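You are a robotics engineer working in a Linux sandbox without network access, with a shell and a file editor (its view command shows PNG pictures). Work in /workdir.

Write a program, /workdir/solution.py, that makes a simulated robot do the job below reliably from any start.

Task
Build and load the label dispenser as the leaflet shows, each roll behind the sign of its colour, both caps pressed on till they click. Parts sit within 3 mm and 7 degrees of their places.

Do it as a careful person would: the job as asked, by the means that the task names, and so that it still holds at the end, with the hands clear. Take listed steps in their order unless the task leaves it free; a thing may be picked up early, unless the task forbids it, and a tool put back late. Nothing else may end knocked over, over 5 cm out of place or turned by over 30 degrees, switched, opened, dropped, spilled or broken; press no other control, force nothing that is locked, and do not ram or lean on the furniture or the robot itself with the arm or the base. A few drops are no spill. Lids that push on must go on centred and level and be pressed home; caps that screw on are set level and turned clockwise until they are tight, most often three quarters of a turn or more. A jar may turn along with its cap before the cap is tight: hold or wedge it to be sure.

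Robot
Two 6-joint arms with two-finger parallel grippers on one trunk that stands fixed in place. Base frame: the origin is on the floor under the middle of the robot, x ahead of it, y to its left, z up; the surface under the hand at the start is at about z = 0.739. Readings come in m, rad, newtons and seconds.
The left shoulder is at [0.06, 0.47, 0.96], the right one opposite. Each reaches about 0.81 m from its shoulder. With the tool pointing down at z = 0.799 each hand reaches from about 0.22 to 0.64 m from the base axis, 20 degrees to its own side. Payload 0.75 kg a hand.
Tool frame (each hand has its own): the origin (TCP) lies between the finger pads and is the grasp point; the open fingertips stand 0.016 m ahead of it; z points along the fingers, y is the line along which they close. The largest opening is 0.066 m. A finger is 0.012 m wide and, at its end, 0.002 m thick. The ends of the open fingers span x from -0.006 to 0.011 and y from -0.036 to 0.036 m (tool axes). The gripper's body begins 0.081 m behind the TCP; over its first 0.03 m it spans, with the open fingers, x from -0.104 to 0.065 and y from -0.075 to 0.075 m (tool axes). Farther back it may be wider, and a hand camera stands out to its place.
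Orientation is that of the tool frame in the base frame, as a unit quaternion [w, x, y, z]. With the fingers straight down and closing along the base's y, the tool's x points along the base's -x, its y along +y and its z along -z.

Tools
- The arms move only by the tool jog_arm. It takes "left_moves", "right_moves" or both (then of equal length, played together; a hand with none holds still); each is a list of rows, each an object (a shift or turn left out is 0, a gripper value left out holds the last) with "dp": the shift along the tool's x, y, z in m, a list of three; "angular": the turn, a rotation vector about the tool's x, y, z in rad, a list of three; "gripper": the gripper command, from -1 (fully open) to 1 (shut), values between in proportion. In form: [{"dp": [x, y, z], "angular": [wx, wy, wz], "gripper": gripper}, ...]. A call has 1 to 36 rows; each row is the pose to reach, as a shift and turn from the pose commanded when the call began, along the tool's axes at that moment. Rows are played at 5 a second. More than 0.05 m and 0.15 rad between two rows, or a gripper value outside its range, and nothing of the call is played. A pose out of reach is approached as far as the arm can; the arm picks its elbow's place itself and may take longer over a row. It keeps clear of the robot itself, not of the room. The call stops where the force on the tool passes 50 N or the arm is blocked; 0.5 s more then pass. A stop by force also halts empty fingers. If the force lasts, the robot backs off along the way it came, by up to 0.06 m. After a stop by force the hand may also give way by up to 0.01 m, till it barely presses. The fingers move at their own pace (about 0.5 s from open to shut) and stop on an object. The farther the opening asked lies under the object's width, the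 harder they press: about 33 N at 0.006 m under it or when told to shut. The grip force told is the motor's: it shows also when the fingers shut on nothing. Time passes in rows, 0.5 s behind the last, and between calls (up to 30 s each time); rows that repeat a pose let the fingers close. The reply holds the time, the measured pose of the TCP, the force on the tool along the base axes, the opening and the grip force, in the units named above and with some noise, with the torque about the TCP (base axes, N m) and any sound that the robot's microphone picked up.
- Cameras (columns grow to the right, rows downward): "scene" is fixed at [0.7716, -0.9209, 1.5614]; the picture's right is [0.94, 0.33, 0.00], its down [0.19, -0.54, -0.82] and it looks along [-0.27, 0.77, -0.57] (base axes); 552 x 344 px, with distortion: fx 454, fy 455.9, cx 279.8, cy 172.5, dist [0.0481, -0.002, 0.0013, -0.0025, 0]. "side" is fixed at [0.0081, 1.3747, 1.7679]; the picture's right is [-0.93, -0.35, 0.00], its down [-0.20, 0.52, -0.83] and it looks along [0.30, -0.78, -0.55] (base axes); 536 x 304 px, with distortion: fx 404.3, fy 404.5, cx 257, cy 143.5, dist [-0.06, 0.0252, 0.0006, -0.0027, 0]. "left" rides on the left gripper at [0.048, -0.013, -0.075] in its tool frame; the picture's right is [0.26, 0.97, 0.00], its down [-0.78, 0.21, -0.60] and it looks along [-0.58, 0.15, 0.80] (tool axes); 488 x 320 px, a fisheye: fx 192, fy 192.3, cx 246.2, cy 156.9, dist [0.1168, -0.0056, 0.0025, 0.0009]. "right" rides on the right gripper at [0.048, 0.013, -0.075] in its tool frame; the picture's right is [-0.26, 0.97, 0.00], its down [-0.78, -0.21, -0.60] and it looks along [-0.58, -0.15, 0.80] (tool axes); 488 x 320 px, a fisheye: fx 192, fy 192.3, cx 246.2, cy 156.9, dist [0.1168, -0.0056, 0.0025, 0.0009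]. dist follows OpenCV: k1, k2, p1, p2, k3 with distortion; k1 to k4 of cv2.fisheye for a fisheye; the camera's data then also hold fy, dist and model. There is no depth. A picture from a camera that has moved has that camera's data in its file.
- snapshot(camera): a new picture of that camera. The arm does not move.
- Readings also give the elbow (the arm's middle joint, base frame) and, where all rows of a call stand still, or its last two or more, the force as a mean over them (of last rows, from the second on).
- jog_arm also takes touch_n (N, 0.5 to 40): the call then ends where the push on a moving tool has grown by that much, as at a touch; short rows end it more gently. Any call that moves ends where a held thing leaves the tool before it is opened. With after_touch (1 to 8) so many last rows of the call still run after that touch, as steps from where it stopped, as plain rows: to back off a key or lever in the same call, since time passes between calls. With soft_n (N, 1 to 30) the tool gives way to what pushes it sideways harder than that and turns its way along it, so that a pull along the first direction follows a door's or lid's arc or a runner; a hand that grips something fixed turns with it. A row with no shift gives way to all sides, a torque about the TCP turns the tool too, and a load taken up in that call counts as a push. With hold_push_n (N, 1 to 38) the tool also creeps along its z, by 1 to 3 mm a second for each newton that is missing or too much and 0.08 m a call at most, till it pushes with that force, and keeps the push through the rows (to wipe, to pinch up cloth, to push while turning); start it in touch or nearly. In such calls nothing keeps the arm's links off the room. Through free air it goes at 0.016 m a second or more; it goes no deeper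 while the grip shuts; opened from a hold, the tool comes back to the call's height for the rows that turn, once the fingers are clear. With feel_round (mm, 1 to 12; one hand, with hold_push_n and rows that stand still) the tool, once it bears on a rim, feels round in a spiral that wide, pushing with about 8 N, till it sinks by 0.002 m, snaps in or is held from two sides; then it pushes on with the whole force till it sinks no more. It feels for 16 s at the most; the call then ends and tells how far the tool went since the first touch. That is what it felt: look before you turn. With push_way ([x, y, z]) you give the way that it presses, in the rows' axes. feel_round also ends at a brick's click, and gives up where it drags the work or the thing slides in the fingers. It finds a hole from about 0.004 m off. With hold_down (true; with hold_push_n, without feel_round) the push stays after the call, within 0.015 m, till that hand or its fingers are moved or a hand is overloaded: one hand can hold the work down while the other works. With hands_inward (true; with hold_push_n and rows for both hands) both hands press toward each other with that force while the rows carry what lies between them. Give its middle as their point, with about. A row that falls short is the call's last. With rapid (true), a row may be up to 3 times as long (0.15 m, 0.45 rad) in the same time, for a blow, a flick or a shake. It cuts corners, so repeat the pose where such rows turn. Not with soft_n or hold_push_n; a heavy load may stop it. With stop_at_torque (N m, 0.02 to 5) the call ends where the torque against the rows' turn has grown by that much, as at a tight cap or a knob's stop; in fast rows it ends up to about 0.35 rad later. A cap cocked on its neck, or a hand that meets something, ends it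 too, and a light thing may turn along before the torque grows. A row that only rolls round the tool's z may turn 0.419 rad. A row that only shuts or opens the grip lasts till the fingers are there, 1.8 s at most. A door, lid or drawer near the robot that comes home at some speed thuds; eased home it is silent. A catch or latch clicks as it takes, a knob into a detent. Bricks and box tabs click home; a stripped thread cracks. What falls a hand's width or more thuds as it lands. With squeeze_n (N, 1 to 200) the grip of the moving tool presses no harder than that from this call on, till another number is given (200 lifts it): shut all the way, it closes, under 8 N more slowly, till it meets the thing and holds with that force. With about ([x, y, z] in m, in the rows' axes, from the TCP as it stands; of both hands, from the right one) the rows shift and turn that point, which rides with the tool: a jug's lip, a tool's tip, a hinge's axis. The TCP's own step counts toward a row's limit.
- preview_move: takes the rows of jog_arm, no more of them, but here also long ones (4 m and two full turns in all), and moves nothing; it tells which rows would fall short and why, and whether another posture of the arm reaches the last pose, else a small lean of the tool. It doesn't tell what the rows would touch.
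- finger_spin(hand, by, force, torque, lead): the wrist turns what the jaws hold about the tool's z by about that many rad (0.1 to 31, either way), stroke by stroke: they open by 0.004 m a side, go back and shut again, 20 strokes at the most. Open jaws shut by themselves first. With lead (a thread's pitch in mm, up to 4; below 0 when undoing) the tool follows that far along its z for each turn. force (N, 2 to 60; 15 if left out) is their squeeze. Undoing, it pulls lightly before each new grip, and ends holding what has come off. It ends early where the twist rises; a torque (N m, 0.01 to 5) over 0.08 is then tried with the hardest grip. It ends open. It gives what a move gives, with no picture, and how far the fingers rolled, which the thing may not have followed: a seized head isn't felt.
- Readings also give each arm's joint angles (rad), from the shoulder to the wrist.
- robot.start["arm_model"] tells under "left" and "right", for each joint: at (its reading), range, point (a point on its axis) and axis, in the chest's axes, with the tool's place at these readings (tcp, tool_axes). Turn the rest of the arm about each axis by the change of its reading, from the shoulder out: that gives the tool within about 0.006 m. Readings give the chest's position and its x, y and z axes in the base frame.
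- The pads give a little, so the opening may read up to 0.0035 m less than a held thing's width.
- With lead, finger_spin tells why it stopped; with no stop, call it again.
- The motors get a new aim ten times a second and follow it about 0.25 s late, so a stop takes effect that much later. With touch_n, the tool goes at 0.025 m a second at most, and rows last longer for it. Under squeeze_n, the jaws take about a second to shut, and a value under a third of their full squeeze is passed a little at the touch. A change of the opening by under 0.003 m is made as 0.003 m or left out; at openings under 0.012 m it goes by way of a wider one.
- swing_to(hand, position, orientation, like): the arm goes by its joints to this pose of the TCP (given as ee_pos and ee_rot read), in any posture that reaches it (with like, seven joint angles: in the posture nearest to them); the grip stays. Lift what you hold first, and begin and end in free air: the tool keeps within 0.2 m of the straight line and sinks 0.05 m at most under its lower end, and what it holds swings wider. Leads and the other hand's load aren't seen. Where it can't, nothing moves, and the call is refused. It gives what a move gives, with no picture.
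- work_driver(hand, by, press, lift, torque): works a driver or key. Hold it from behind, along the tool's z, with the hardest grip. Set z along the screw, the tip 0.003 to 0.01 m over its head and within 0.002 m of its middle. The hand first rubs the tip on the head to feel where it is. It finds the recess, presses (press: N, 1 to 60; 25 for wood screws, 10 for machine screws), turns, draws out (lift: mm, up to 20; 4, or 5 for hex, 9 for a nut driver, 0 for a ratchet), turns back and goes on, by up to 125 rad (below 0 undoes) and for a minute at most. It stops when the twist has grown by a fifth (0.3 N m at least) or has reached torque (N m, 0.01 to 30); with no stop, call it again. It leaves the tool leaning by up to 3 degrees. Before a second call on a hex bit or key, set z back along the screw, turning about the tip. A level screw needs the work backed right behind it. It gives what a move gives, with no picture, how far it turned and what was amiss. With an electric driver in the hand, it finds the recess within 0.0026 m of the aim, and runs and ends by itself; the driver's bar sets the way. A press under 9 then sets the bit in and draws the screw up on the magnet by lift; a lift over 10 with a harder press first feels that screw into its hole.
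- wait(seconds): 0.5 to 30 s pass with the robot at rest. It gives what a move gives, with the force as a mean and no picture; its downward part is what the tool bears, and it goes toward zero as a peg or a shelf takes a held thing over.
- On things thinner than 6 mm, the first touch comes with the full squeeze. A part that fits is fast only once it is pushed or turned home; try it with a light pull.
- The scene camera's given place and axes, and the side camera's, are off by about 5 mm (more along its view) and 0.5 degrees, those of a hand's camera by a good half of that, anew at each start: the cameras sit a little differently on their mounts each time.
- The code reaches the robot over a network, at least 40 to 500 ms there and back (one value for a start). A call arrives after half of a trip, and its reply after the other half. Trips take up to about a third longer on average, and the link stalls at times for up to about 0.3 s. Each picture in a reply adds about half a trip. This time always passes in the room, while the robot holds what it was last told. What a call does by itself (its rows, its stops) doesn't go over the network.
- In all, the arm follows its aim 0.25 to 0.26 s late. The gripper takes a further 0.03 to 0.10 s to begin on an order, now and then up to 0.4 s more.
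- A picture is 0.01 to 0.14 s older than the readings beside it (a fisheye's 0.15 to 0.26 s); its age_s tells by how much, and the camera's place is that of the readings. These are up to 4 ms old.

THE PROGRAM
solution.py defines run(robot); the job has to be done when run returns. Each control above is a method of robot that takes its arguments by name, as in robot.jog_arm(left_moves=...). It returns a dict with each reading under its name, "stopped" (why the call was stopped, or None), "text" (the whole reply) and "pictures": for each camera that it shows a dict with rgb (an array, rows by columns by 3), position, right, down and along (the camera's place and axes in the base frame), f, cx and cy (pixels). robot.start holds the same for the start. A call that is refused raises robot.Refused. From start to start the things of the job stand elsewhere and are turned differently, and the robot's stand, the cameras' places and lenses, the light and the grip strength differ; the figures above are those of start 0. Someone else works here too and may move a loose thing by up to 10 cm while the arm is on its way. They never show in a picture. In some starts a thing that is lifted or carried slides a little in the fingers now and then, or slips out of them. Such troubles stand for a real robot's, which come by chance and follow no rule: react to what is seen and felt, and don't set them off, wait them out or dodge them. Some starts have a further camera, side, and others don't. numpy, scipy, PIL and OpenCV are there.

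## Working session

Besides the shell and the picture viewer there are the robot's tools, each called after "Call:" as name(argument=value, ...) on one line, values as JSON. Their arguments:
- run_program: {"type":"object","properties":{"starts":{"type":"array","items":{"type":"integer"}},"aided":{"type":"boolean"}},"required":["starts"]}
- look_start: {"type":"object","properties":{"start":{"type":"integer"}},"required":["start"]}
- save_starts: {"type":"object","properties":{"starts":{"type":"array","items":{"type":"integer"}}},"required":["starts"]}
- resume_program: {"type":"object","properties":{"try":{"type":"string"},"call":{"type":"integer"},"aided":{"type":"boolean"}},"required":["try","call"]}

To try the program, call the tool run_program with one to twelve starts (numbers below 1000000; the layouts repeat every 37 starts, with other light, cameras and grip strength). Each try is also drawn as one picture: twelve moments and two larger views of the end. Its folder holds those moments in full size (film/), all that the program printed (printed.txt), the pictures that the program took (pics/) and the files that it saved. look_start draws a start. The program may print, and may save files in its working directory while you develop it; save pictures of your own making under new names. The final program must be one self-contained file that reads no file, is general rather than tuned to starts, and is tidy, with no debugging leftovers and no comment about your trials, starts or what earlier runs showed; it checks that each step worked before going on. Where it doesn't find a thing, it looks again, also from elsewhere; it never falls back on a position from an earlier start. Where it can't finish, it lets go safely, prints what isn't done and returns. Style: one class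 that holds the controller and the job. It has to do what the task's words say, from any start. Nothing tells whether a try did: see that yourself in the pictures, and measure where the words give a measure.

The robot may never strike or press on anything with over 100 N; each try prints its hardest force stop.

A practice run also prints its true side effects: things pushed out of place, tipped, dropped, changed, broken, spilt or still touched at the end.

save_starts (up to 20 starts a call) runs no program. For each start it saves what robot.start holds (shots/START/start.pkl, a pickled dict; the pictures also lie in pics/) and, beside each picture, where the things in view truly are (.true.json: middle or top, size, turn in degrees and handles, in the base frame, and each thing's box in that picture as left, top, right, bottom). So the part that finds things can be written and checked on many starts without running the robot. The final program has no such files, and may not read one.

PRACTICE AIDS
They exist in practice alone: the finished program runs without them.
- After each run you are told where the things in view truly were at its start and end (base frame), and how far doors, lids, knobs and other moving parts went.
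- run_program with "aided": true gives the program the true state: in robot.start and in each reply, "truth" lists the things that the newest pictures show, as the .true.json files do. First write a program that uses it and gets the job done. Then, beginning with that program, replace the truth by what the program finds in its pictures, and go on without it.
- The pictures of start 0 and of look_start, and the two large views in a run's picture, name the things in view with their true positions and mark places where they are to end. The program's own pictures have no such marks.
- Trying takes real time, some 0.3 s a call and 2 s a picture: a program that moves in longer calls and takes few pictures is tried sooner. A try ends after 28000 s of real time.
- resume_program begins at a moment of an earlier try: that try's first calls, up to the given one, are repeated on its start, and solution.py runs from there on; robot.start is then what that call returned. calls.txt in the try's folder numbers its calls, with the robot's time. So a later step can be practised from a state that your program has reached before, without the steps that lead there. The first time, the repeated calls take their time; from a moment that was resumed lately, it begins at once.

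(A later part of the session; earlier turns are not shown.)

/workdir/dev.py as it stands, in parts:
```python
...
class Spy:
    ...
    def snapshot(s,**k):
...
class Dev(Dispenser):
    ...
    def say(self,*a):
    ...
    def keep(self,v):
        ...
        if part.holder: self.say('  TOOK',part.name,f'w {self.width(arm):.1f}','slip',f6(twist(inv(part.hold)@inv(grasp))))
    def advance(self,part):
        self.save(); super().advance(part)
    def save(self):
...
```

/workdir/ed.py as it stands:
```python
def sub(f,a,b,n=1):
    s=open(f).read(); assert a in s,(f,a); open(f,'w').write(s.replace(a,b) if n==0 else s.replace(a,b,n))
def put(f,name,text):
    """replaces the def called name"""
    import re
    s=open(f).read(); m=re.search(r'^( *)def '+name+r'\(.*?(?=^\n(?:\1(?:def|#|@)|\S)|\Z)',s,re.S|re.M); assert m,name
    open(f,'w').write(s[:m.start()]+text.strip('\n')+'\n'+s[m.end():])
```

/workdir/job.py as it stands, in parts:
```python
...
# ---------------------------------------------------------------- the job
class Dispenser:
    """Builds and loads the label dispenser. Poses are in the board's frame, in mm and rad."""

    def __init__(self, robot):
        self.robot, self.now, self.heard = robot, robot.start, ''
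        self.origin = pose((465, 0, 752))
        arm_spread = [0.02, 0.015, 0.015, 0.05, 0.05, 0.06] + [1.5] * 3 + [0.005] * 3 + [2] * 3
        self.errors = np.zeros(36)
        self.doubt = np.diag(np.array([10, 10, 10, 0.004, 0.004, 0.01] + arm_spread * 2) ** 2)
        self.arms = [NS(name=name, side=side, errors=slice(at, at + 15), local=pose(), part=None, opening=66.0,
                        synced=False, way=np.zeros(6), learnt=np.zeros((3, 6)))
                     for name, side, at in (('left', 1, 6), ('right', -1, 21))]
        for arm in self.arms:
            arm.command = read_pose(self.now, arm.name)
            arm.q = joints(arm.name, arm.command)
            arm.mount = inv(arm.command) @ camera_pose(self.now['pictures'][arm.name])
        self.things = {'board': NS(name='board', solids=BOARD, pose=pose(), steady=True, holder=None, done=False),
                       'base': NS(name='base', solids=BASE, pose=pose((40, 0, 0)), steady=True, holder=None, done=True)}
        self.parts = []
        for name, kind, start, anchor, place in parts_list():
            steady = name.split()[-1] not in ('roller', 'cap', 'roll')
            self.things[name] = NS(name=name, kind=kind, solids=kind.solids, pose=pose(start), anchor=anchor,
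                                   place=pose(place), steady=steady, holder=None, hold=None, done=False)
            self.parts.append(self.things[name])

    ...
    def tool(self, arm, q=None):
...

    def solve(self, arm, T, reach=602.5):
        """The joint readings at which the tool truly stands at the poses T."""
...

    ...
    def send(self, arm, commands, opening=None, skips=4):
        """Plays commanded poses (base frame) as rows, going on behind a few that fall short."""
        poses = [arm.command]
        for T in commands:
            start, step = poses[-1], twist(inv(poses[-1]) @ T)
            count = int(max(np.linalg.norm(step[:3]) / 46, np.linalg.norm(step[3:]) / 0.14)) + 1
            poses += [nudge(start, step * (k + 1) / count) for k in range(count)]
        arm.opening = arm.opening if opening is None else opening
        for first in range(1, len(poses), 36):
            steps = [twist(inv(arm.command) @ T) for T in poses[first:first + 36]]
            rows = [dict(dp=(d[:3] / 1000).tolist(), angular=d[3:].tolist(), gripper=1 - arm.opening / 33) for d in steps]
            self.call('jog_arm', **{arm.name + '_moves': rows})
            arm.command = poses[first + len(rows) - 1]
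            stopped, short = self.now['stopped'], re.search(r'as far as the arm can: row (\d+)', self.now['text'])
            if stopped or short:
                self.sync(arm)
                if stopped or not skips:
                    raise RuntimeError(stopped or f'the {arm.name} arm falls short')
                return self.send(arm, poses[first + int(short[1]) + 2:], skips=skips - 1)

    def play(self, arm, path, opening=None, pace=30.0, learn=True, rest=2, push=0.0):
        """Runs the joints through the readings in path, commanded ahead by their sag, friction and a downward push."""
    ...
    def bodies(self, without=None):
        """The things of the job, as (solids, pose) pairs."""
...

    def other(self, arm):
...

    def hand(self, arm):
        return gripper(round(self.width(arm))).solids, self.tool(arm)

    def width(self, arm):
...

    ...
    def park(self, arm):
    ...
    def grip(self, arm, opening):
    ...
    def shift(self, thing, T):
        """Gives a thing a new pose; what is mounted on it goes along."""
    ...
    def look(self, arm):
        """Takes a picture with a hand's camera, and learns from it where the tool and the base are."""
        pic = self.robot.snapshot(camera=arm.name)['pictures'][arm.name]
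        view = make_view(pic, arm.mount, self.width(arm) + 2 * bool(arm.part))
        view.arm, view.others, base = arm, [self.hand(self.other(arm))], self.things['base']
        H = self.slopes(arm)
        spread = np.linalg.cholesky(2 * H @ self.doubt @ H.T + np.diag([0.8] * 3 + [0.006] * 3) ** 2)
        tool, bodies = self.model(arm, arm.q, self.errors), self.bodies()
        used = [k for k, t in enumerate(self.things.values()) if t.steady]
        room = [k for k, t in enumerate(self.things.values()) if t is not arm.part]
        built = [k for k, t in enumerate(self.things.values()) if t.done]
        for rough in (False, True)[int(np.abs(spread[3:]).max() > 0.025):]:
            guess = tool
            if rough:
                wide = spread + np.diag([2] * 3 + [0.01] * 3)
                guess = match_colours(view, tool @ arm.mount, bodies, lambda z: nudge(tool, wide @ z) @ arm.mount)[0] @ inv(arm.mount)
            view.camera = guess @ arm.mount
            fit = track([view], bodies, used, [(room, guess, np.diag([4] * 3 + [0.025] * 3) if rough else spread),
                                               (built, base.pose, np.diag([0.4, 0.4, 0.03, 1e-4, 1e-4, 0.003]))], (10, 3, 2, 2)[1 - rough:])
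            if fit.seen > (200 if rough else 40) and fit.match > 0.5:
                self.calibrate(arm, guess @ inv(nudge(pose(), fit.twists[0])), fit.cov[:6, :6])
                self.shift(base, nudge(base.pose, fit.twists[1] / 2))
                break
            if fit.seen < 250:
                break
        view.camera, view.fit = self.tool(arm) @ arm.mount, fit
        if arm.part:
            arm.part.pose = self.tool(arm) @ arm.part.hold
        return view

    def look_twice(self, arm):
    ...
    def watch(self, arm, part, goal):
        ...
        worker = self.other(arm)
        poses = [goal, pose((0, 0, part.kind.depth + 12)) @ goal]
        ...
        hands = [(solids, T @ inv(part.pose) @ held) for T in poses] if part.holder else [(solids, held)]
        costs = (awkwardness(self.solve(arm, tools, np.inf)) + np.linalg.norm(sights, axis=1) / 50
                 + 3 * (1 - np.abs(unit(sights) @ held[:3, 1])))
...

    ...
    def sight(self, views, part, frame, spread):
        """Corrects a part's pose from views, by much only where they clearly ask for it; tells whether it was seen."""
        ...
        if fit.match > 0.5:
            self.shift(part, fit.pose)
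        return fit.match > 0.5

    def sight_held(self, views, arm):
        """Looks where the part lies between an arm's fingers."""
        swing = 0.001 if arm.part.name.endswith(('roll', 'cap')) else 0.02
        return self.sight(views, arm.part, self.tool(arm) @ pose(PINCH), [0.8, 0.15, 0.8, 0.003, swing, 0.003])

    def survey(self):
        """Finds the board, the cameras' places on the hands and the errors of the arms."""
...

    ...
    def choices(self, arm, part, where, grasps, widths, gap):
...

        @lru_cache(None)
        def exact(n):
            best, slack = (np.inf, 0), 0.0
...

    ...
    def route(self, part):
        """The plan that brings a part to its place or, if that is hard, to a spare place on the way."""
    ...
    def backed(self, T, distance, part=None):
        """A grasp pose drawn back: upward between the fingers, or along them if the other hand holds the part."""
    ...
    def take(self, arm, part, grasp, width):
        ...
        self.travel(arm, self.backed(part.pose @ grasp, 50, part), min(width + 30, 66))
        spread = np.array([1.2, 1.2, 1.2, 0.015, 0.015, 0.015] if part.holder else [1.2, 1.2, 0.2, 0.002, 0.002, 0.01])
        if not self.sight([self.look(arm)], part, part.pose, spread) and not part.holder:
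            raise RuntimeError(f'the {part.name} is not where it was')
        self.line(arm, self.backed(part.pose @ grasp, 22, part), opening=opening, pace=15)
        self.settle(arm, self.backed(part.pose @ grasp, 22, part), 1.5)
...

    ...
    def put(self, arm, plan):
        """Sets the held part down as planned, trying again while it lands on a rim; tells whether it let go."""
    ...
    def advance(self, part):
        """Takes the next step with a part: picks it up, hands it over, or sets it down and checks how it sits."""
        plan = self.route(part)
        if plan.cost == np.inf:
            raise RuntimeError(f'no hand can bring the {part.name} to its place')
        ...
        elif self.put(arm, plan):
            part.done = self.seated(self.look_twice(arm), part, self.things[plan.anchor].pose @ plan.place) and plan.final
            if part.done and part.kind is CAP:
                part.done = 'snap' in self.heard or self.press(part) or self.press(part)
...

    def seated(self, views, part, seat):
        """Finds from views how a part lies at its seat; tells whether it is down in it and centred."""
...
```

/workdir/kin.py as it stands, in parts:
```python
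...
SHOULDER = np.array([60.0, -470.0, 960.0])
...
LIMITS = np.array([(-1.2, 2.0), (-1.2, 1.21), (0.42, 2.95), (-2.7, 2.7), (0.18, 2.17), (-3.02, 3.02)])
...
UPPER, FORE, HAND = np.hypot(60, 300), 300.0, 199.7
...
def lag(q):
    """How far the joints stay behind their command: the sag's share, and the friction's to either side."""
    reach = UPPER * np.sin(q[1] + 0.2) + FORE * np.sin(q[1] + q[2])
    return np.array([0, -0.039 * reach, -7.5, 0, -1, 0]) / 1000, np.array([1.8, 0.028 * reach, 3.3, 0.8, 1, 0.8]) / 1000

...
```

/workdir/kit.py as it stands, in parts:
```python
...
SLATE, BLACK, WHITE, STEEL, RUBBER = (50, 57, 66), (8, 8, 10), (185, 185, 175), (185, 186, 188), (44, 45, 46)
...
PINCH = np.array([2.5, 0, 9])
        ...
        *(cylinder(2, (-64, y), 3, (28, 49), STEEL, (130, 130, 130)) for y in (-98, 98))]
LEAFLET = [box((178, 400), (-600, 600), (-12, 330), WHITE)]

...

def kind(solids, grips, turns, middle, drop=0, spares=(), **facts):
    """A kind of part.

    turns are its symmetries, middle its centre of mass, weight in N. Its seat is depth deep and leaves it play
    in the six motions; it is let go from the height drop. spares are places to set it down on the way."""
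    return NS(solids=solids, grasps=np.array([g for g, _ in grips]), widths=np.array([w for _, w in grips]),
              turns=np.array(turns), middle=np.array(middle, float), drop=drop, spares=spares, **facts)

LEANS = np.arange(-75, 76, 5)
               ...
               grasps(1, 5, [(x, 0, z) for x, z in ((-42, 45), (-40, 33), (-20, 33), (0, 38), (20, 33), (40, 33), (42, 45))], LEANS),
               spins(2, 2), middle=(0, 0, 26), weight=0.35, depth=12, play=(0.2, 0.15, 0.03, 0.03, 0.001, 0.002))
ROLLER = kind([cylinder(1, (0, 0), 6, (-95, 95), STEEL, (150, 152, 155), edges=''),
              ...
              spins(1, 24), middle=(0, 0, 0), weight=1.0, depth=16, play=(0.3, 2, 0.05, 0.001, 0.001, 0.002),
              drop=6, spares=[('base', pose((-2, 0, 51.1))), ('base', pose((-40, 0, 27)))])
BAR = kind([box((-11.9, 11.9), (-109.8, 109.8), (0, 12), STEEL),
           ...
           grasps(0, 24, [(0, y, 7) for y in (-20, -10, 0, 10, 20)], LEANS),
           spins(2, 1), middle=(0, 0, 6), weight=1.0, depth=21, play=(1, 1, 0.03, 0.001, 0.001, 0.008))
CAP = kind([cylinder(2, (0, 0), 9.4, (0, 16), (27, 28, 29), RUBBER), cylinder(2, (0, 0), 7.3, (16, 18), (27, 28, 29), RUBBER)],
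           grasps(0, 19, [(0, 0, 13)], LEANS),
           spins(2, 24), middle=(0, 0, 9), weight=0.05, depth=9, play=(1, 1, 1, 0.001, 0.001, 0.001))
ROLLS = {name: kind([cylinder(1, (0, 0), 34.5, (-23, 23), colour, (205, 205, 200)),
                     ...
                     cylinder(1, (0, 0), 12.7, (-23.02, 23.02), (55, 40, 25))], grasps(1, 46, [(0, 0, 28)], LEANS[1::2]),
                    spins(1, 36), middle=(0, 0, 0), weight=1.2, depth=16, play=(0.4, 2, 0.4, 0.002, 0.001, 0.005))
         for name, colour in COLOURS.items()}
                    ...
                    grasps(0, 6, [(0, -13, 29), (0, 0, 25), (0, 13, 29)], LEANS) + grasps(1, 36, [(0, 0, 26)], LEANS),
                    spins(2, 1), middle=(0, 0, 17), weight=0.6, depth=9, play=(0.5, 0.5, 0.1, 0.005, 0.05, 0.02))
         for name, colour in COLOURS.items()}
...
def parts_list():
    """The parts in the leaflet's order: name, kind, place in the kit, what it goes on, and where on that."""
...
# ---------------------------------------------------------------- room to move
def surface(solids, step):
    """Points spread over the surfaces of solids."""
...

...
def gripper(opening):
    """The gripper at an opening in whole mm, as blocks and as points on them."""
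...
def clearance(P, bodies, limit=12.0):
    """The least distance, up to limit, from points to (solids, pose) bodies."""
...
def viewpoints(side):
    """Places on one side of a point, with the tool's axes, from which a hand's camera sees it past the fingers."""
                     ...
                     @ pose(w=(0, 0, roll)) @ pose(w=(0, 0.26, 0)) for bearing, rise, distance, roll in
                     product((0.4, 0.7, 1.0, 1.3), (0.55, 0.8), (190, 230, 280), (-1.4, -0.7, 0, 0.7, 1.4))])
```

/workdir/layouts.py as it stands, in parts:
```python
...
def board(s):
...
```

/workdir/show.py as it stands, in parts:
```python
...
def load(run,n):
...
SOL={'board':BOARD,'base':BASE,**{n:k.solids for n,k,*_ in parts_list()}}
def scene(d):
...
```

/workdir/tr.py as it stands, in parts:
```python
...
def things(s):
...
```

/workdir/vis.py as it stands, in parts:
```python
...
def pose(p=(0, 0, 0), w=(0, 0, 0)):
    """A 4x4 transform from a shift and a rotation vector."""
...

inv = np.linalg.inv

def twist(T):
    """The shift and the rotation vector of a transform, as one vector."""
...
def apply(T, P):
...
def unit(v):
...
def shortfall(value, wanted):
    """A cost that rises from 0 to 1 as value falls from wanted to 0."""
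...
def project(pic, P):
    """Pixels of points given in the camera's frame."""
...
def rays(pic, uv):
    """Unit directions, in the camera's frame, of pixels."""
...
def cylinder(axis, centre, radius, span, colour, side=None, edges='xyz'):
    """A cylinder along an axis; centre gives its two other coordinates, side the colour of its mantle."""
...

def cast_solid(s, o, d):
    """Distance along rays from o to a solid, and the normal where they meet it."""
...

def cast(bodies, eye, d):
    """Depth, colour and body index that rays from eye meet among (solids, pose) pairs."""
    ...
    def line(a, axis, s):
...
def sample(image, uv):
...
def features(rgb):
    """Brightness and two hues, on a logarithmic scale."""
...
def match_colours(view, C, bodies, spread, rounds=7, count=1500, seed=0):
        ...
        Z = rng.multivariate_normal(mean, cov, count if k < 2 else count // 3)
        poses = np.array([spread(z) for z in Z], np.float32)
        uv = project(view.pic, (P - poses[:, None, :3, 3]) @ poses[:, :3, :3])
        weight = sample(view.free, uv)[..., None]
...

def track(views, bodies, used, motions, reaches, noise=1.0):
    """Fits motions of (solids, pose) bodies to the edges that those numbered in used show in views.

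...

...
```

```bash
cd /workdir && cat > e2.py <<'E'
from ed import *
sub('vis.py','inv = np.linalg.inv','''def poses(p, w):
    """A stack of transforms from rows of shifts and rotation vectors."""
    T = np.tile(np.eye(4), (len(w), 1, 1))
    T[:, :3, :3], T[:, :3, 3] = Rotation.from_rotvec(w).as_matrix(), p
    return T

inv = np.linalg.inv''')
sub('vis.py','''        poses = np.array([spread(z) for z in Z], np.float32)
        uv = project(view.pic, (P - poses[:, None, :3, 3]) @ poses[:, :3, :3])''','''        cameras = np.array([spread(z) for z in Z], np.float32)
        uv = project(view.pic, (P - cameras[:, None, :3, 3]) @ cameras[:, :3, :3])''')
s=open('vis.py').read(); a=s.index('def track'); s=s[:a]+s[a:].replace('poses','places'); open('vis.py','w').write(s)
k=open('kit.py').read(); a=k.index('def surface'); b=k.index('@lru_cache(None)\ndef gripper'); surf=k[a:b]; open('kit.py','w').write(k[:a]+k[b:])
sub('vis.py','def cast_solid',surf+'def cast_solid')
open('vis.py','a').write('''
# ---------------------------------------------------------------- seeking a part by its colours
def clues(view, bodies, solids):
    """How much better each solid's colours explain the pixels of a view than the bodies do, and the bodies' depth."""
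    h, w = view.free.shape
    uv = np.stack(np.meshgrid(np.arange(0.5, w, 2), np.arange(0.5, h, 2)), -1)
    depth, colour, _ = cast(bodies + view.others, view.camera[:3, 3], rays(view.pic, uv).reshape(-1, 3) @ view.camera[:3, :3].T)
    depth, known = (v.reshape(*uv.shape[:2], -1).repeat(2, 0).repeat(2, 1)[:h, :w] for v in (depth, features(colour)))
    seen = features(view.rgb)
    seen -= np.median((seen - known)[(view.free > 0) & (depth[..., 0] <= np.quantile(depth, 0.4, method='lower'))], 0)

    def misfit(wanted):
        off = seen - wanted
        shade = np.maximum(np.abs(off[..., 0] + 0.05) - 0.2, 0) / 0.3
        hue = np.linalg.norm(off[..., 1:], axis=-1) / (0.35 + 0.3 * np.linalg.norm(wanted[..., 1:], axis=-1))
        return np.minimum(shade ** 2 + hue ** 2, 1).astype(np.float32)
    strange = cv2.erode(misfit(known), np.ones((2, 2), np.uint8))
    own = [np.minimum(misfit(features(0.9 * s.colour)), misfit(features(0.7 * s.side))) for s in solids]
    return (strange - own) * view.free, depth[..., 0]

def hunt(views, bodies, solids, place, seeds, steps):
    """The likeliest poses of solids that stand among bodies, best first, each with its score.

    place(X) gives poses and their odds for rows of numbers; the search climbs from the rows seeds by steps."""
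    rng = np.random.default_rng(0)
    points = np.concatenate([np.c_[P, np.full(len(P), k)] for k, P in enumerate(surface([s], 4) for s in solids)])
    points = rng.permutation(points)[:120]
    maps = [clues(view, bodies, solids) for view in views]

    def rate(X, points):
        (T, odds), score = place(X), 0
        for view, (gain, depth) in zip(views, maps):
            M = (inv(view.camera) @ T).astype(np.float32)
            Q = points[:, :3].astype(np.float32) @ M[:, :3, :3].swapaxes(1, 2) + M[:, None, :3, 3]
            uv = np.clip(project(view.pic, Q), 0, np.array(depth.shape[::-1]) - 1)
            u, v = np.moveaxis(np.round(uv).astype(int), -1, 0)
            shown = depth[v, u] > np.linalg.norm(Q, axis=2) - 5
            uv -= uv.mean(1, keepdims=True)
            size = np.abs(np.linalg.det(uv.swapaxes(1, 2) @ uv / len(points))) ** 0.25
            score += (gain[points[:, 3].astype(int), v, u] * shown).mean(1) * size
        return score * odds
    X = seeds[np.argsort(-rate(seeds, points[:30]))[:600]]
    for scale in np.geomspace(1.5, 0.2, 12):
        trials = X + rng.normal(size=(7, *X.shape)) * (rng.random((7, *X.shape)) < 0.7) * steps * scale
        trials[0] = X
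        scores = rate(np.concatenate(trials), points).reshape(7, -1)
        order = np.argsort(-scores.max(0))[:max(2 * len(X) // 3, 60)]
        X, scores = trials[scores.argmax(0), range(len(X))][order], scores.max(0)[order]
    found = []
    for k, x in enumerate(X):
        if all(np.abs((x - X[n]) / np.maximum(steps, 0.01)).max() > 1.5 for n in found):
            found.append(k)
    return list(zip(place(X[found])[0], scores[found]))[:6]
''')
# body margin
put('kin.py','awkwardness','''def radius(q):
    """How far the wrist stands out from the shoulder's upright axis."""
    return UPPER * np.sin(q[..., 1] + 0.2) + FORE * np.sin(q[..., 1] + q[..., 2])

def awkwardness(q):
    """A cost for joint angles near their limits and for a wrist near the trunk."""
    margin = np.minimum(q - LIMITS[:, 0], LIMITS[:, 1] - q)
    trunk = np.hypot(SHOULDER[0] + radius(q) * np.cos(q[..., 0]), SHOULDER[1] + radius(q) * np.sin(q[..., 0])) - 170
    cost = 2.5 * shortfall(margin, (0.2, 0.12, 0.6, 0.4, 0.4, 0.25)) + 12 * shortfall(margin, (0.05, 0.03, 0.35, 0.1, 0.1, 0.08))
    return np.where((margin.min(-1) > 0) & (trunk > 0), cost.sum(-1) + 3 * shortfall(trunk, 50), np.inf)
''')
sub('kin.py','''    reach = UPPER * np.sin(q[1] + 0.2) + FORE * np.sin(q[1] + q[2])
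    return np.array([0, -0.039 * reach, -7.5, 0, -1, 0]) / 1000, np.array([1.8, 0.028 * reach,''','''    return np.array([0, -0.039 * radius(q), -7.5, 0, -1, 0]) / 1000, np.array([1.8, 0.028 * radius(q),''')
sub('kit.py','LEAFLET = ',"FOREARM = [cylinder(2, (0, 0), 38, (-330, 30), RUBBER, edges='')]\nLEAFLET = ")
sub('kit.py','def kind(solids, grips, turns, middle, drop=0','def kind(solids, grips, turns, middle, falls, drop=0')
sub('kit.py','spares are places to set it down on the way."""','spares are places to set it down on the way.\n    falls are the tilts about x and y, in degrees, at which it may come to lie."""')
sub('kit.py','drop=drop, spares=spares, **facts)','drop=drop, spares=spares,\n              tilts=poses(0, np.radians([(x, y, 0) for x, y in [(0, 0), *falls]])), **facts)')
sub('kit.py','0.03, 0.001, 0.002))','0.03, 0.001, 0.002),\n               falls=[(0, -6), (0, 6)] + [(s * a, 0) for s in (-1, 1) for a in (30, 45, 60, 78, 90)])')
sub('kit.py','drop=6, spares','falls=[(a, 0) for a in (-12, -8, -4, 4, 8, 12)],\n              drop=6, spares')
sub('kit.py','0.001, 0.001, 0.008))','0.001, 0.001, 0.008),\n           falls=[(a, 0) for a in (-8, -4, 4, 8)])')
sub('kit.py','0.001, 0.001, 0.001))','0.001, 0.001, 0.001), falls=[(90, 0), (0, 90)])')
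sub('kit.py','0.002, 0.001, 0.005))','0.002, 0.001, 0.005),\n                    falls=[(-8, 0), (8, 0)])')
sub('kit.py','0.005, 0.05, 0.02))','0.005, 0.05, 0.02),\n                    falls=[(0, s * a) for s in (-1, 1) for a in (75, 90)] + [(-12, 0), (12, 0)])')
sub('job.py','''    def survey(self):''','''    def confirm(self, views, part, candidates, spread):
        """Gives a part the best of some scored poses whose edges show in views; tells whether there was one."""
        best = 0, None
        for T, score in candidates:
            frame = self.tool(part.holder) @ pose(PINCH) if part.holder else pose(apply(T, part.kind.middle))
            fit = self.fit(views, part, T, frame, spread, 7)
            if score > 1 and fit.match > 0.55 and score * fit.match ** 2 > best[0]:
                best = score * fit.match ** 2, fit.pose
        if best[0]:
            self.shift(part, best[1])
        return best[0] > 0

    def seek_held(self, views, arm):
        """Seeks in views a part that has slid far between an arm's fingers."""
        part, pinch = arm.part, self.tool(arm) @ pose(PINCH)
        spread = np.array([12, 0, 12, 0, 0.25 * (len(part.kind.turns) < 30), 0])
        seeds = np.random.default_rng(0).normal(size=(3000, 6)) * spread

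        def place(X):
            return pinch @ poses(X[:, :3], X[:, 3:]) @ inv(pinch) @ part.pose, np.exp(-((X / (90, 1, 90, 1, 1.5, 1)) ** 2).sum(1))
        return self.confirm(views, part, hunt(views, self.bodies(part), part.solids, place, seeds, spread / 4),
                            spread / 6 + (0, 0.4, 0, 0.008, 0.001, 0.008))

    def seek_loose(self, views, part, distance):
        """Seeks in views a part that lies up to a distance from where it was."""
        kind, was, rng = part.kind, apply(part.pose, part.kind.middle), np.random.default_rng(0)
        rests = kind.tilts @ pose(-kind.middle)
        rests[:, 2, 3] -= [apply(T, surface(part.solids, 4))[:, 2].min() for T in rests]
        count = int(150 * distance)
        spots = rng.uniform(*(np.clip(was[:2] + s * distance, (-200, -440), (180, 440)) for s in (-1, 1)), (count, 2))
        spots[::3] = rng.normal(was[:2], 25, (count, 2))[::3]
        seeds = np.c_[spots, rng.exponential(12, count), rng.laplace(0, 0.4, count), rng.integers(-2, len(rests), count).clip(0)]

        def place(X):
            x, y, lift, yaw, tilt = X.T
            z = lift * (lift > 4) - 12 * ((np.abs(x) > 150) | (np.abs(y) > 390))
            odds = np.exp(-0.08 * np.abs(yaw) - 0.06 * (tilt > 0) - np.abs(lift) / 300 - np.hypot(x - was[0], y - was[1]) / 600)
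            return poses(np.c_[x, y, z], np.outer(yaw, (0, 0, 1))) @ rests[tilt.astype(int)], odds * (x < 185)
        candidates = hunt(views, self.bodies(part), part.solids, place, seeds, np.array([4, 4, 4, 0.08, 0]))
        return self.confirm(views, part, candidates, [2.5, 2.5, 1.5, 0.03, 0.03, 0.05])

    def survey(self):''')
E
python3 e2.py
cat > fake.py <<'E'
# a Dispenser rebuilt from kept views
from show import *
import err
np.set_printoptions(suppress=True,precision=1,linewidth=200)
def rebuild(run,ns):
    ds=[load(run,n) for n in ns]; d=Dispenser.__new__(Dispenser); last=ds[-1]
    d.things={n:NS(name=n,solids=SOL[n],pose=T,holder=None,done=False) for n,T in last.state.items()}; d.parts=[]
    for n,k,s,a,p in parts_list(): t=d.things[n]; t.kind,t.anchor,t.place,t.home=k,a,pose(p),pose(s); d.parts.append(t)
    d.arms=[NS(name=h,T=T,part=None) for h,(T,w) in zip(('left','right'),last.tools)]; d.tool=lambda arm,q=None: arm.T
    return d,[scene(x)[0] for x in ds],ds
def f6(d): return f'[{d[0]:.1f} {d[1]:.1f} {d[2]:.1f} | {d[3]*1e3:.0f} {d[4]*1e3:.0f} {d[5]*1e3:.0f}]'
E
cat > t_find.py <<'E'
from fake import *
import time
rng=np.random.default_rng(1)
for run in sys.argv[1:]:
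  for name in ['divider 2','far roller','guide bar','left cap','right cap','yellow roll','green roll','red sign','green sign']:
    d,views,ds=rebuild(run,[1,3] if name[:3] in('div','far') else [2,5] if name[0:2]=='gu' else [4,6]); p=d.things[name]; T=p.pose
    p.pose=pose((*rng.uniform(-60,60,2),0))@T; t=time.time(); log=[]
    c=d.confirm
    def spy(v,p_,cands,s): log.append([round(float(x),1) for _,x in cands]); log.append([round(d.fit(v,p_,T_,pose(apply(T_,p_.kind.middle)),s,7).match,2) for T_,_ in cands[:3]]); return c(v,p_,cands,s)
    d.confirm=spy
    ok=d.seek_loose(views,p,130); print(run,name,ok,f6(np.r_[d.misfit(p,T)]),log[0],*log[1],f'{time.time()-t:.1f}s')
E
OMP_NUM_THREADS=1 python3 t_find.py 017_start12 017_start9
```

```text
017_start12 divider 2 False [1.4 54.1 0.0 | 0 0 0] [15.6, 14.9, 13.5, 13.4, 12.9, 12.5] 0.1 0.2 0.22 0.8s
017_start12 far roller False [-42.7 53.8 0.0 | 0 0 0] [6.4, 6.1, 5.7, 5.7, 5.6, 5.6] 0.51 0.23 0.05 0.6s
017_start12 guide bar False [-22.6 -9.2 0.0 | 0 0 0] [0.6, 0.5, 0.5, 0.4, 0.4, 0.4] 0.11 0.19 0.12 0.7s
017_start12 left cap True [0.1 0.1 0.2 | -20 6 0] [2.4, 2.3, 2.3, 2.2, 2.2, 2.1] 0.24 0.93 0.22 0.6s
017_start12 right cap True [-18.9 2.9 0.2 | -5 1 0] [1.7, 1.5, 1.3, 1.3, 0.0, 0.0] 0.9 0.35 0.22 0.6s
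017_start12 yellow roll True [-1.7 1.1 2.9 | -12 -0 -5] [6.1, 5.9, 5.9, 5.6, 5.5, 5.5] 0.7 0.71 0.25 0.6s
017_start12 green roll True [-0.5 1.5 -0.3 | 25 0 36] [6.9, 6.6, 6.2, 6.1, 5.9, 5.7] 0.8 0.8 0.79 0.7s
017_start12 red sign True [0.4 -1.7 -0.9 | -14 -11 -4] [4.0, 4.0, 3.7, 3.6, 3.5, 3.4] 0.77 0.76 0.8 0.6s
017_start12 green sign True [0.4 -0.3 -0.5 | -5 -9 10] [3.9, 3.3, 3.3, 3.1, 2.9, 0.0] 0.74 0.69 0.79 0.6s
017_start9 divider 2 False [-35.6 -28.5 0.0 | 0 0 0] [18.3, 14.1, 14.0, 13.5, 13.5, 13.2] 0.13 0.3 0.23 0.8s
017_start9 far roller False [30.0 -26.4 0.0 | 0 0 0] [4.9, 4.6, 4.6, 4.6, 4.4, 4.4] 0.05 0.05 0.01 0.6s
017_start9 guide bar False [-1.8 57.7 0.0 | 0 0 0] [0.2, 0.1, 0.1, 0.1, 0.1, 0.1] 0.19 0.29 0.07 0.7s
017_start9 left cap False [55.4 27.0 0.0 | 0 0 0] [3.0, 2.9, 2.9, 2.9, 2.9, 2.9] 0.12 0.16 0.28 0.6s
017_start9 right cap True [0.2 -0.3 0.2 | -4 4 -0] [6.3, 6.2, 6.1, 6.0, 5.9, 5.8] 0.99 0.99 0.97 0.6s
017_start9 yellow roll True [-1.0 -17.5 2.9 | -8 -0 -16] [5.8, 5.8, 5.7, 5.6, 5.6, 5.6] 0.76 0.3 0.24 0.7s
017_start9 green roll True [-1.0 0.8 -0.7 | 9 0 20] [6.6, 6.0, 6.0, 5.9, 5.9, 5.8] 0.1 0.1 0.29 0.7s
017_start9 red sign True [-0.0 0.1 -0.2 | 12 -0 24] [3.4, 3.3, 2.9, 2.7, 2.7, 2.5] 0.76 0.74 0.71 0.6s
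017_start9 green sign True [-0.2 0.1 0.2 | 4 8 6] [3.7, 3.4, 3.2, 2.9, 0.0, 0.0] 0.82 0.68 0.68 0.6s
```

```bash
cd /workdir && cat > t_clue.py <<'E'
from fake import *
ims=[]
for a in sys.argv[1:]:
    run,n,name=a.split(':'); d,(v,),ds=rebuild(run,[int(n)]); p=d.things[name]
    g,_=clues(v,d.bodies(p),p.solids); g=g[0]
    im=np.dstack([np.clip(-g,0,1)*120,np.clip(g,0,1)*255,np.clip(g,0,1)*255]).astype(np.uint8)
    ims.append(np.vstack([v.pic['rgb'][::-1,::-1,::-1],im[::-1,::-1]]))
cv2.imwrite('v/a.png',np.hstack(ims))
E
python3 t_clue.py "017_start12:3:divider 2" "017_start12:2:guide bar" "017_start9:4:left cap"
```

```text
(no output)
```

View /workdir/v/a.png

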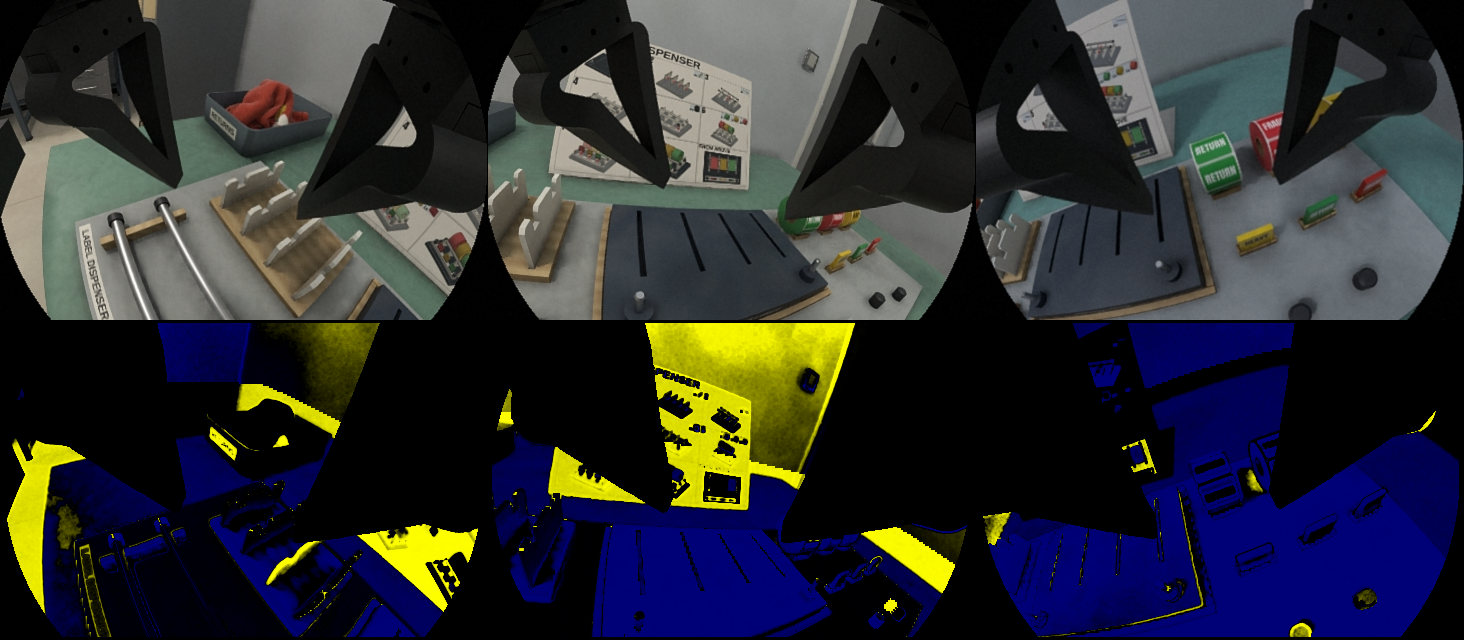

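```bash
cd /workdir && cat > e3.py <<'E'
from ed import *
sub('vis.py','''    depth, colour, _ = cast(bodies + view.others, view.camera[:3, 3], rays(view.pic, uv).reshape(-1, 3) @ view.camera[:3, :3].T)
    depth, known = (v.reshape(*uv.shape[:2], -1).repeat(2, 0).repeat(2, 1)[:h, :w] for v in (depth, features(colour)))
    seen = features(view.rgb)
    seen -= np.median((seen - known)[(view.free > 0) & (depth[..., 0] <= np.quantile(depth, 0.4, method='lower'))], 0)
''','''    eye, d = view.camera[:3, 3], rays(view.pic, uv).reshape(-1, 3) @ view.camera[:3, :3].T
    depth, colour, _ = cast(bodies + view.others, eye, d)
    inside = (np.abs(eye + d * np.minimum(depth, 1e4)[:, None] + (20, 0, 0)) < (185, 430, 400)).all(1)
    cell = np.arange(len(d)).reshape(uv.shape[:2]).repeat(2, 0).repeat(2, 1)[:h, :w]
    depth, known, trusted = depth[cell], features(colour)[cell], inside[cell] * view.free
    seen = features(view.rgb)
    seen -= np.median((seen - known)[trusted > 0], 0) if trusted.any() else 0
''')
sub('vis.py','return (strange - own) * view.free, depth[..., 0]','return (np.where(trusted, strange, 0.05) - own) * view.free, depth')
sub('job.py','''    def hand(self, arm):
        return gripper(round(self.width(arm))).solids, self.tool(arm)
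''','''    def limb(self, arm, q):
        """An arm's hand and forearm at joint readings q, as (solids, pose) pairs."""
        T = self.tool(arm, q)
        wrist = T @ pose((0, 0, -HAND), (0, 0, arm.side * q[5])) @ pose(w=(0, -q[4], 0))
        return [(gripper(round(self.width(arm))).solids, T), (FOREARM, wrist)]

    def gap(self, arm, q, points, bodies, limit):
        """How near, up to limit, bodies are to an arm's forearm and to points that ride with its tool."""
        (_, tool), (_, wrist) = self.limb(arm, q)
        return min(clearance(apply(tool, points), bodies, limit), clearance(apply(wrist, FOREARM_POINTS), bodies, limit))
''')
sub('kit.py','LEAFLET = ',"FOREARM_POINTS = surface(FOREARM, 20)\nLEAFLET = ")
sub('job.py','[self.hand(self.other(arm))], self','self.limb(self.other(arm), self.other(arm).q), self')
put('job.py','travel','''    def way(self, arm, T, opening):
        """Joint readings that lead the tool up, across and down to T, and the room that they leave."""
        points = gripper(round(max(self.width(arm), opening))).points
        if arm.part:
            points = np.r_[points, apply(arm.part.hold, surface(arm.part.solids, 6))]
        things, partner = self.bodies(arm.part) + [(LEAFLET, pose())], self.limb(self.other(arm), self.other(arm).q)
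        room = lambda path, bodies: min(self.gap(arm, q, points, bodies, 25.0) for q in path)
        between = lambda a, b: np.linspace(a, b, int(np.abs(b - a).max() / 0.04) + 2)
        start, goal, best = self.tool(arm), self.solve(arm, T), NS(merit=-np.inf)
        needed = 25 if np.abs(goal - arm.q).max() > 0.25 else room([arm.q, goal], things) - 1
        apart = room([arm.q, goal], partner) - 3
        for height in (0, 90, 120, 150, 180, 210, 240, 270):
            tops = [self.solve(arm, pose((0, 0, max(height - end[2, 3], 0))) @ end, 600) for end in (start, T)]
            up, down = np.clip(tops, *LIMITS.T)
            across = between(up, down)
            beside = room([*between(arm.q, up), *across, *between(down, goal)], partner)
            merit = min(room(across, things) - needed, beside - apart)
            if merit > best.merit + 1:
                best = NS(merit=merit, path=[up, *across[::3], down, down, goal])
            if merit >= 0:
                break
        return best

    def travel(self, arm, T, opening=None):
        self.play(arm, self.way(arm, T, opening or 0).path, opening, rest=3)
''')
sub('job.py','and the room that they leave.','and by how much they keep a safe distance.')
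put('job.py','watch','''    def vantage(self, arm, P, around, bias):
        """Brings an empty hand to where its camera sees the points P; bias gives a cost for directions of view."""
        cameras = pose(P.mean(0)) @ viewpoints(arm.side)
        tools = cameras @ pose(-arm.mount[:3, 3])
        sights, readings = P.mean(0) - cameras[:, :3, 3], self.solve(arm, tools, np.inf)
        costs, options = awkwardness(readings) + np.linalg.norm(sights, axis=1) / 50 + bias(unit(sights)), []
        for k in np.argsort(costs)[:60]:
            room = self.gap(arm, readings[k], gripper(66).points, around, 55.0) if costs[k] < np.inf else 0
            if room > 28:
                eye = cameras[k, :3, 3]
                shown = cast(around, eye, unit(P - eye))[0] > np.linalg.norm(P - eye, axis=1) - 15
                shown = shown * sample(arm.window.free, project(arm.window.pic, apply(inv(tools[k] @ arm.mount), P)))
                options.append((costs[k] + 8 * (1 - shown.mean()) + 6 * shortfall(room, 55), k))
        for _, k in sorted(options)[:12]:
            way = self.way(arm, tools[k], 66)
            if way.merit > -5:
                return self.play(arm, way.path, 66, rest=3)

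    def watch(self, arm, part, goal):
        """Brings an idle hand to where its camera sees from the side how the other one sets a part down at goal."""
        worker = self.other(arm)
        stages = [pose((0, 0, height)) @ goal for height in (0, part.kind.depth + 12, part.kind.depth + 45)]
        P = np.concatenate([apply(T, surface(part.solids, 25)) for T in stages[:2]])
        limbs = [body for T in stages for body in self.limb(worker, self.solve(worker, T @ inv(part.hold)))]
        pinch = self.tool(worker)[:3, 1]
        self.vantage(arm, P[::len(P) // 60 + 1], self.bodies(part) + limbs, lambda sights: 3 * (1 - np.abs(sights @ pinch)))

    def scan(self, arm, spot, size, views):
        """Looks at the region round a spot with one hand, from another direction than views did."""
        self.park(self.other(arm))
        P = spot + np.array(list(product(np.linspace(-1, 1, 5), np.linspace(-1, 1, 5), [0]))) * (*size, 0)
        earlier = np.array([(0, 0, 1)] + [unit(spot - view.camera[:3, 3]) for view in views])
        bias = lambda sights: 4 * sights[:, 2] + 12 * shortfall(np.arccos(np.clip(sights @ earlier.T, -1, 1)).min(1), 1.2)
        self.vantage(arm, P, self.bodies() + self.limb(self.other(arm), self.other(arm).q), bias)
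        return views + [self.look(arm)]

    def search(self, part):
        """Looks for a part round where it was, then from elsewhere and over the whole board."""
        spot, views = apply(part.pose, part.kind.middle), []
        near, far = self.arms[::1 if spot[1] > 0 else -1]
        for arm, middle, distance in ((near, spot, 0), (near, spot, 130), (far, spot, 130), (near, (0, 260 * near.side, 20), 250),
                                      (near, (0, 0, 20), 250), (far, (0, 0, 20), 400), (far, (0, 260 * far.side, 20), 700)):
            views = self.scan(arm, np.array(middle), (70, 90), views)
            if distance and self.seek_loose(views, part, distance):
                part.lost, part.strayed = False, True
                return
        raise Setback(f'the {part.name} is not to be found')
''')
sub('kit.py','product((0.4, 0.7, 1.0, 1.3), (0.55, 0.8),','product((0.1, 0.4, 0.7, 1.0, 1.3), (0.55, 0.8, 1.15),')
sub('job.py','RuntimeError','Setback',0)
sub('job.py','class Dispenser:','class Setback(Exception):\n    """A step did not work as planned."""\n\nclass Dispenser:')
sub('job.py','holder=None, hold=None, done=False)','holder=None, hold=None, done=False,\n                                   lost=False, strayed=False)')
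sub('job.py','''            if stopped or short:
''','''            if arm.part and (self.width(arm) < arm.part.width / 2 - 1 or 'left the tool' in (stopped or '')):
                stopped, arm.part.holder, arm.part = f'the {arm.part.name} slipped out', None, None
            if stopped or short:
''')
sub('job.py','''        swing = 0.001 if arm.part.name.endswith(('roll', 'cap')) else 0.02
        return self.sight(views, arm.part, self.tool(arm) @ pose(PINCH), [0.8, 0.15, 0.8, 0.003, swing, 0.003])''','''        swing = 0.001 if arm.part.name.endswith(('roll', 'cap')) else 0.02
        return (self.sight(views, arm.part, self.tool(arm) @ pose(PINCH), [0.8, 0.15, 0.8, 0.003, swing, 0.003])
                or self.seek_held(views, arm))''')
sub('job.py','''0.015, 0.015, 0.015] if part.holder else [1.2, 1.2, 0.2, 0.002, 0.002, 0.01])
        if not self.sight([self.look(arm)], part, part.pose, spread) and not part.holder:
            raise Setback(f'the {part.name} is not where it was')
''','''0.015, 0.015, 0.015] if part.holder or part.strayed else [1.2, 1.2, 0.2, 0.002, 0.002, 0.01])
        views = [self.look(arm)]
        if not self.sight(views, part, part.pose, spread):
            if not part.holder:
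                raise Setback(f'the {part.name} is not where it was')
            self.seek_held(views, part.holder)
''')
sub('job.py','''        plan = self.route(part)
        if plan.cost''','''        if part.lost:
            self.search(part)
        plan = self.route(part)
        if plan.cost''')
open('job.py','a').write('''
    # ------------------------------------------------------------ the whole job
    def recover(self, part):
        """Draws empty hands back after a setback; a part that no hand holds has to be found anew."""
        if not part.holder:
            part.lost, part.steady, part.done = True, False, False
            part.pose = pose((0, 0, min(30 - apply(part.pose, part.kind.middle)[2], 0))) @ part.pose
        for arm in self.arms:
            if not arm.part and self.gap(arm, arm.q, gripper(round(self.width(arm))).points, self.bodies(), 20.0) < 20:
                self.line(arm, self.backed(self.tool(arm), 40, part), pace=8, learn=False)

    def mount(self, part):
        """Works on a part until it is in its place."""
        setback = None
        for _ in range(16):
            try:
                if setback:
                    self.recover(part)
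                setback = None
                self.advance(part)
            except (Setback, self.robot.Refused) as error:
                setback = error
            if part.done and not setback:
                return
        raise Setback(setback or f'the {part.name} does not stay in its place')

    def work(self):
        try:
            self.survey()
            for part in self.parts:
                self.mount(part)
        except (Setback, self.robot.Refused) as error:
            print(f'Stopped: {error}.')
        for arm in self.arms:
            self.park(arm)
''')
sub('job.py','''            part.done = self.seated(self.look_twice(arm), part, self.things[plan.anchor].pose @ plan.place) and plan.final
''','''            part.strayed = not self.seated(self.look_twice(arm), part, self.things[plan.anchor].pose @ plan.place)
            part.done = plan.final and not part.strayed
''')
sub('job.py','''        self.shift(part, fit.pose)
        shift, turn = self.misfit(part, seat)
        return fit.match > 0.45 and''','''        self.shift(part, fit.pose)
        (shift, turn), part.lost = self.misfit(part, seat), fit.match < 0.45
        return not part.lost and''')
sub('dev.py','''    def advance(self,part):
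        self.save(); super().advance(part)''','''    def confirm(self,views,part,cands,spread):
        r=super().confirm(views,part,cands,spread); self.say('  SEEK',part.name,'held' if part.holder else 'loose',r,[v.n for v in views],[round(float(s),1) for _,s in cands[:3]],'mid',apply(part.pose,part.kind.middle),f6(twist(part.pose)).split('|')[1])
        for v in views: self.keep(v)
        return r
    def way(self,arm,T,opening):
        w=super().way(arm,T,opening); self.merit=w.merit; return w
    def travel(self,arm,T,opening=None):
        try: super().travel(arm,T,opening)
        finally:
            if self.merit<-8: self.say('  TIGHT',arm.name,round(self.merit),T[:3,3])
    def vantage(self,arm,*a):
        c,t=self.calls,time.process_time(); super().vantage(arm,*a); self.say('  vantage' if self.calls>c else '  NOVANTAGE',arm.name,self.tool(arm)[:3,3],f'{time.process_time()-t:.1f}s')
    def advance(self,part):
        self.save()
        try: super().advance(part)
        except Exception as e: self.say('TROUBLE',repr(e),traceback.format_exc() if type(e) is not Setback else ''); raise''')
E
python3 e3.py
cat > solution.py <<'E'
import sys; sys.path.insert(0,'/workdir')
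from dev import *
class Dropper(Dev):
    """lets each part fall once from 20..60 mm, to practise the search"""
    def take(self,arm,part,grasp,width):
        super().take(arm,part,grasp,width)
        if not hasattr(part,'dropped'):
            part.dropped=True; h=self.rng.uniform(0,35)
            self.line(arm,pose((*self.rng.normal(0,5,2),h))@self.tool(arm),pace=10)
            arm.part=part.holder=None; self.grip(arm,min(part.width+5,66)); self.line(arm,pose((0,0,60))@self.tool(arm)); self.say('DROP',part.name,round(25+h),apply(part.pose,part.kind.middle))
            raise Setback('dropped')
def run(robot):
    d=Dropper(robot); d.rng=np.random.default_rng(int(robot.start['left_ee_pos'][0]*1e4)); d.survey()
    for p in [d.parts[k] for k in (0,2,4,6,7,8,9,11,12,13)]:
        try: d.advance(p)
        except Setback: pass
        try: d.recover(p); d.search(p)
        except Setback as e: d.say('TROUBLE',e)
    d.save(); d.robot.snapshot(camera='scene')
E
python3 -c "import solution"
```

```text
(no output)
```

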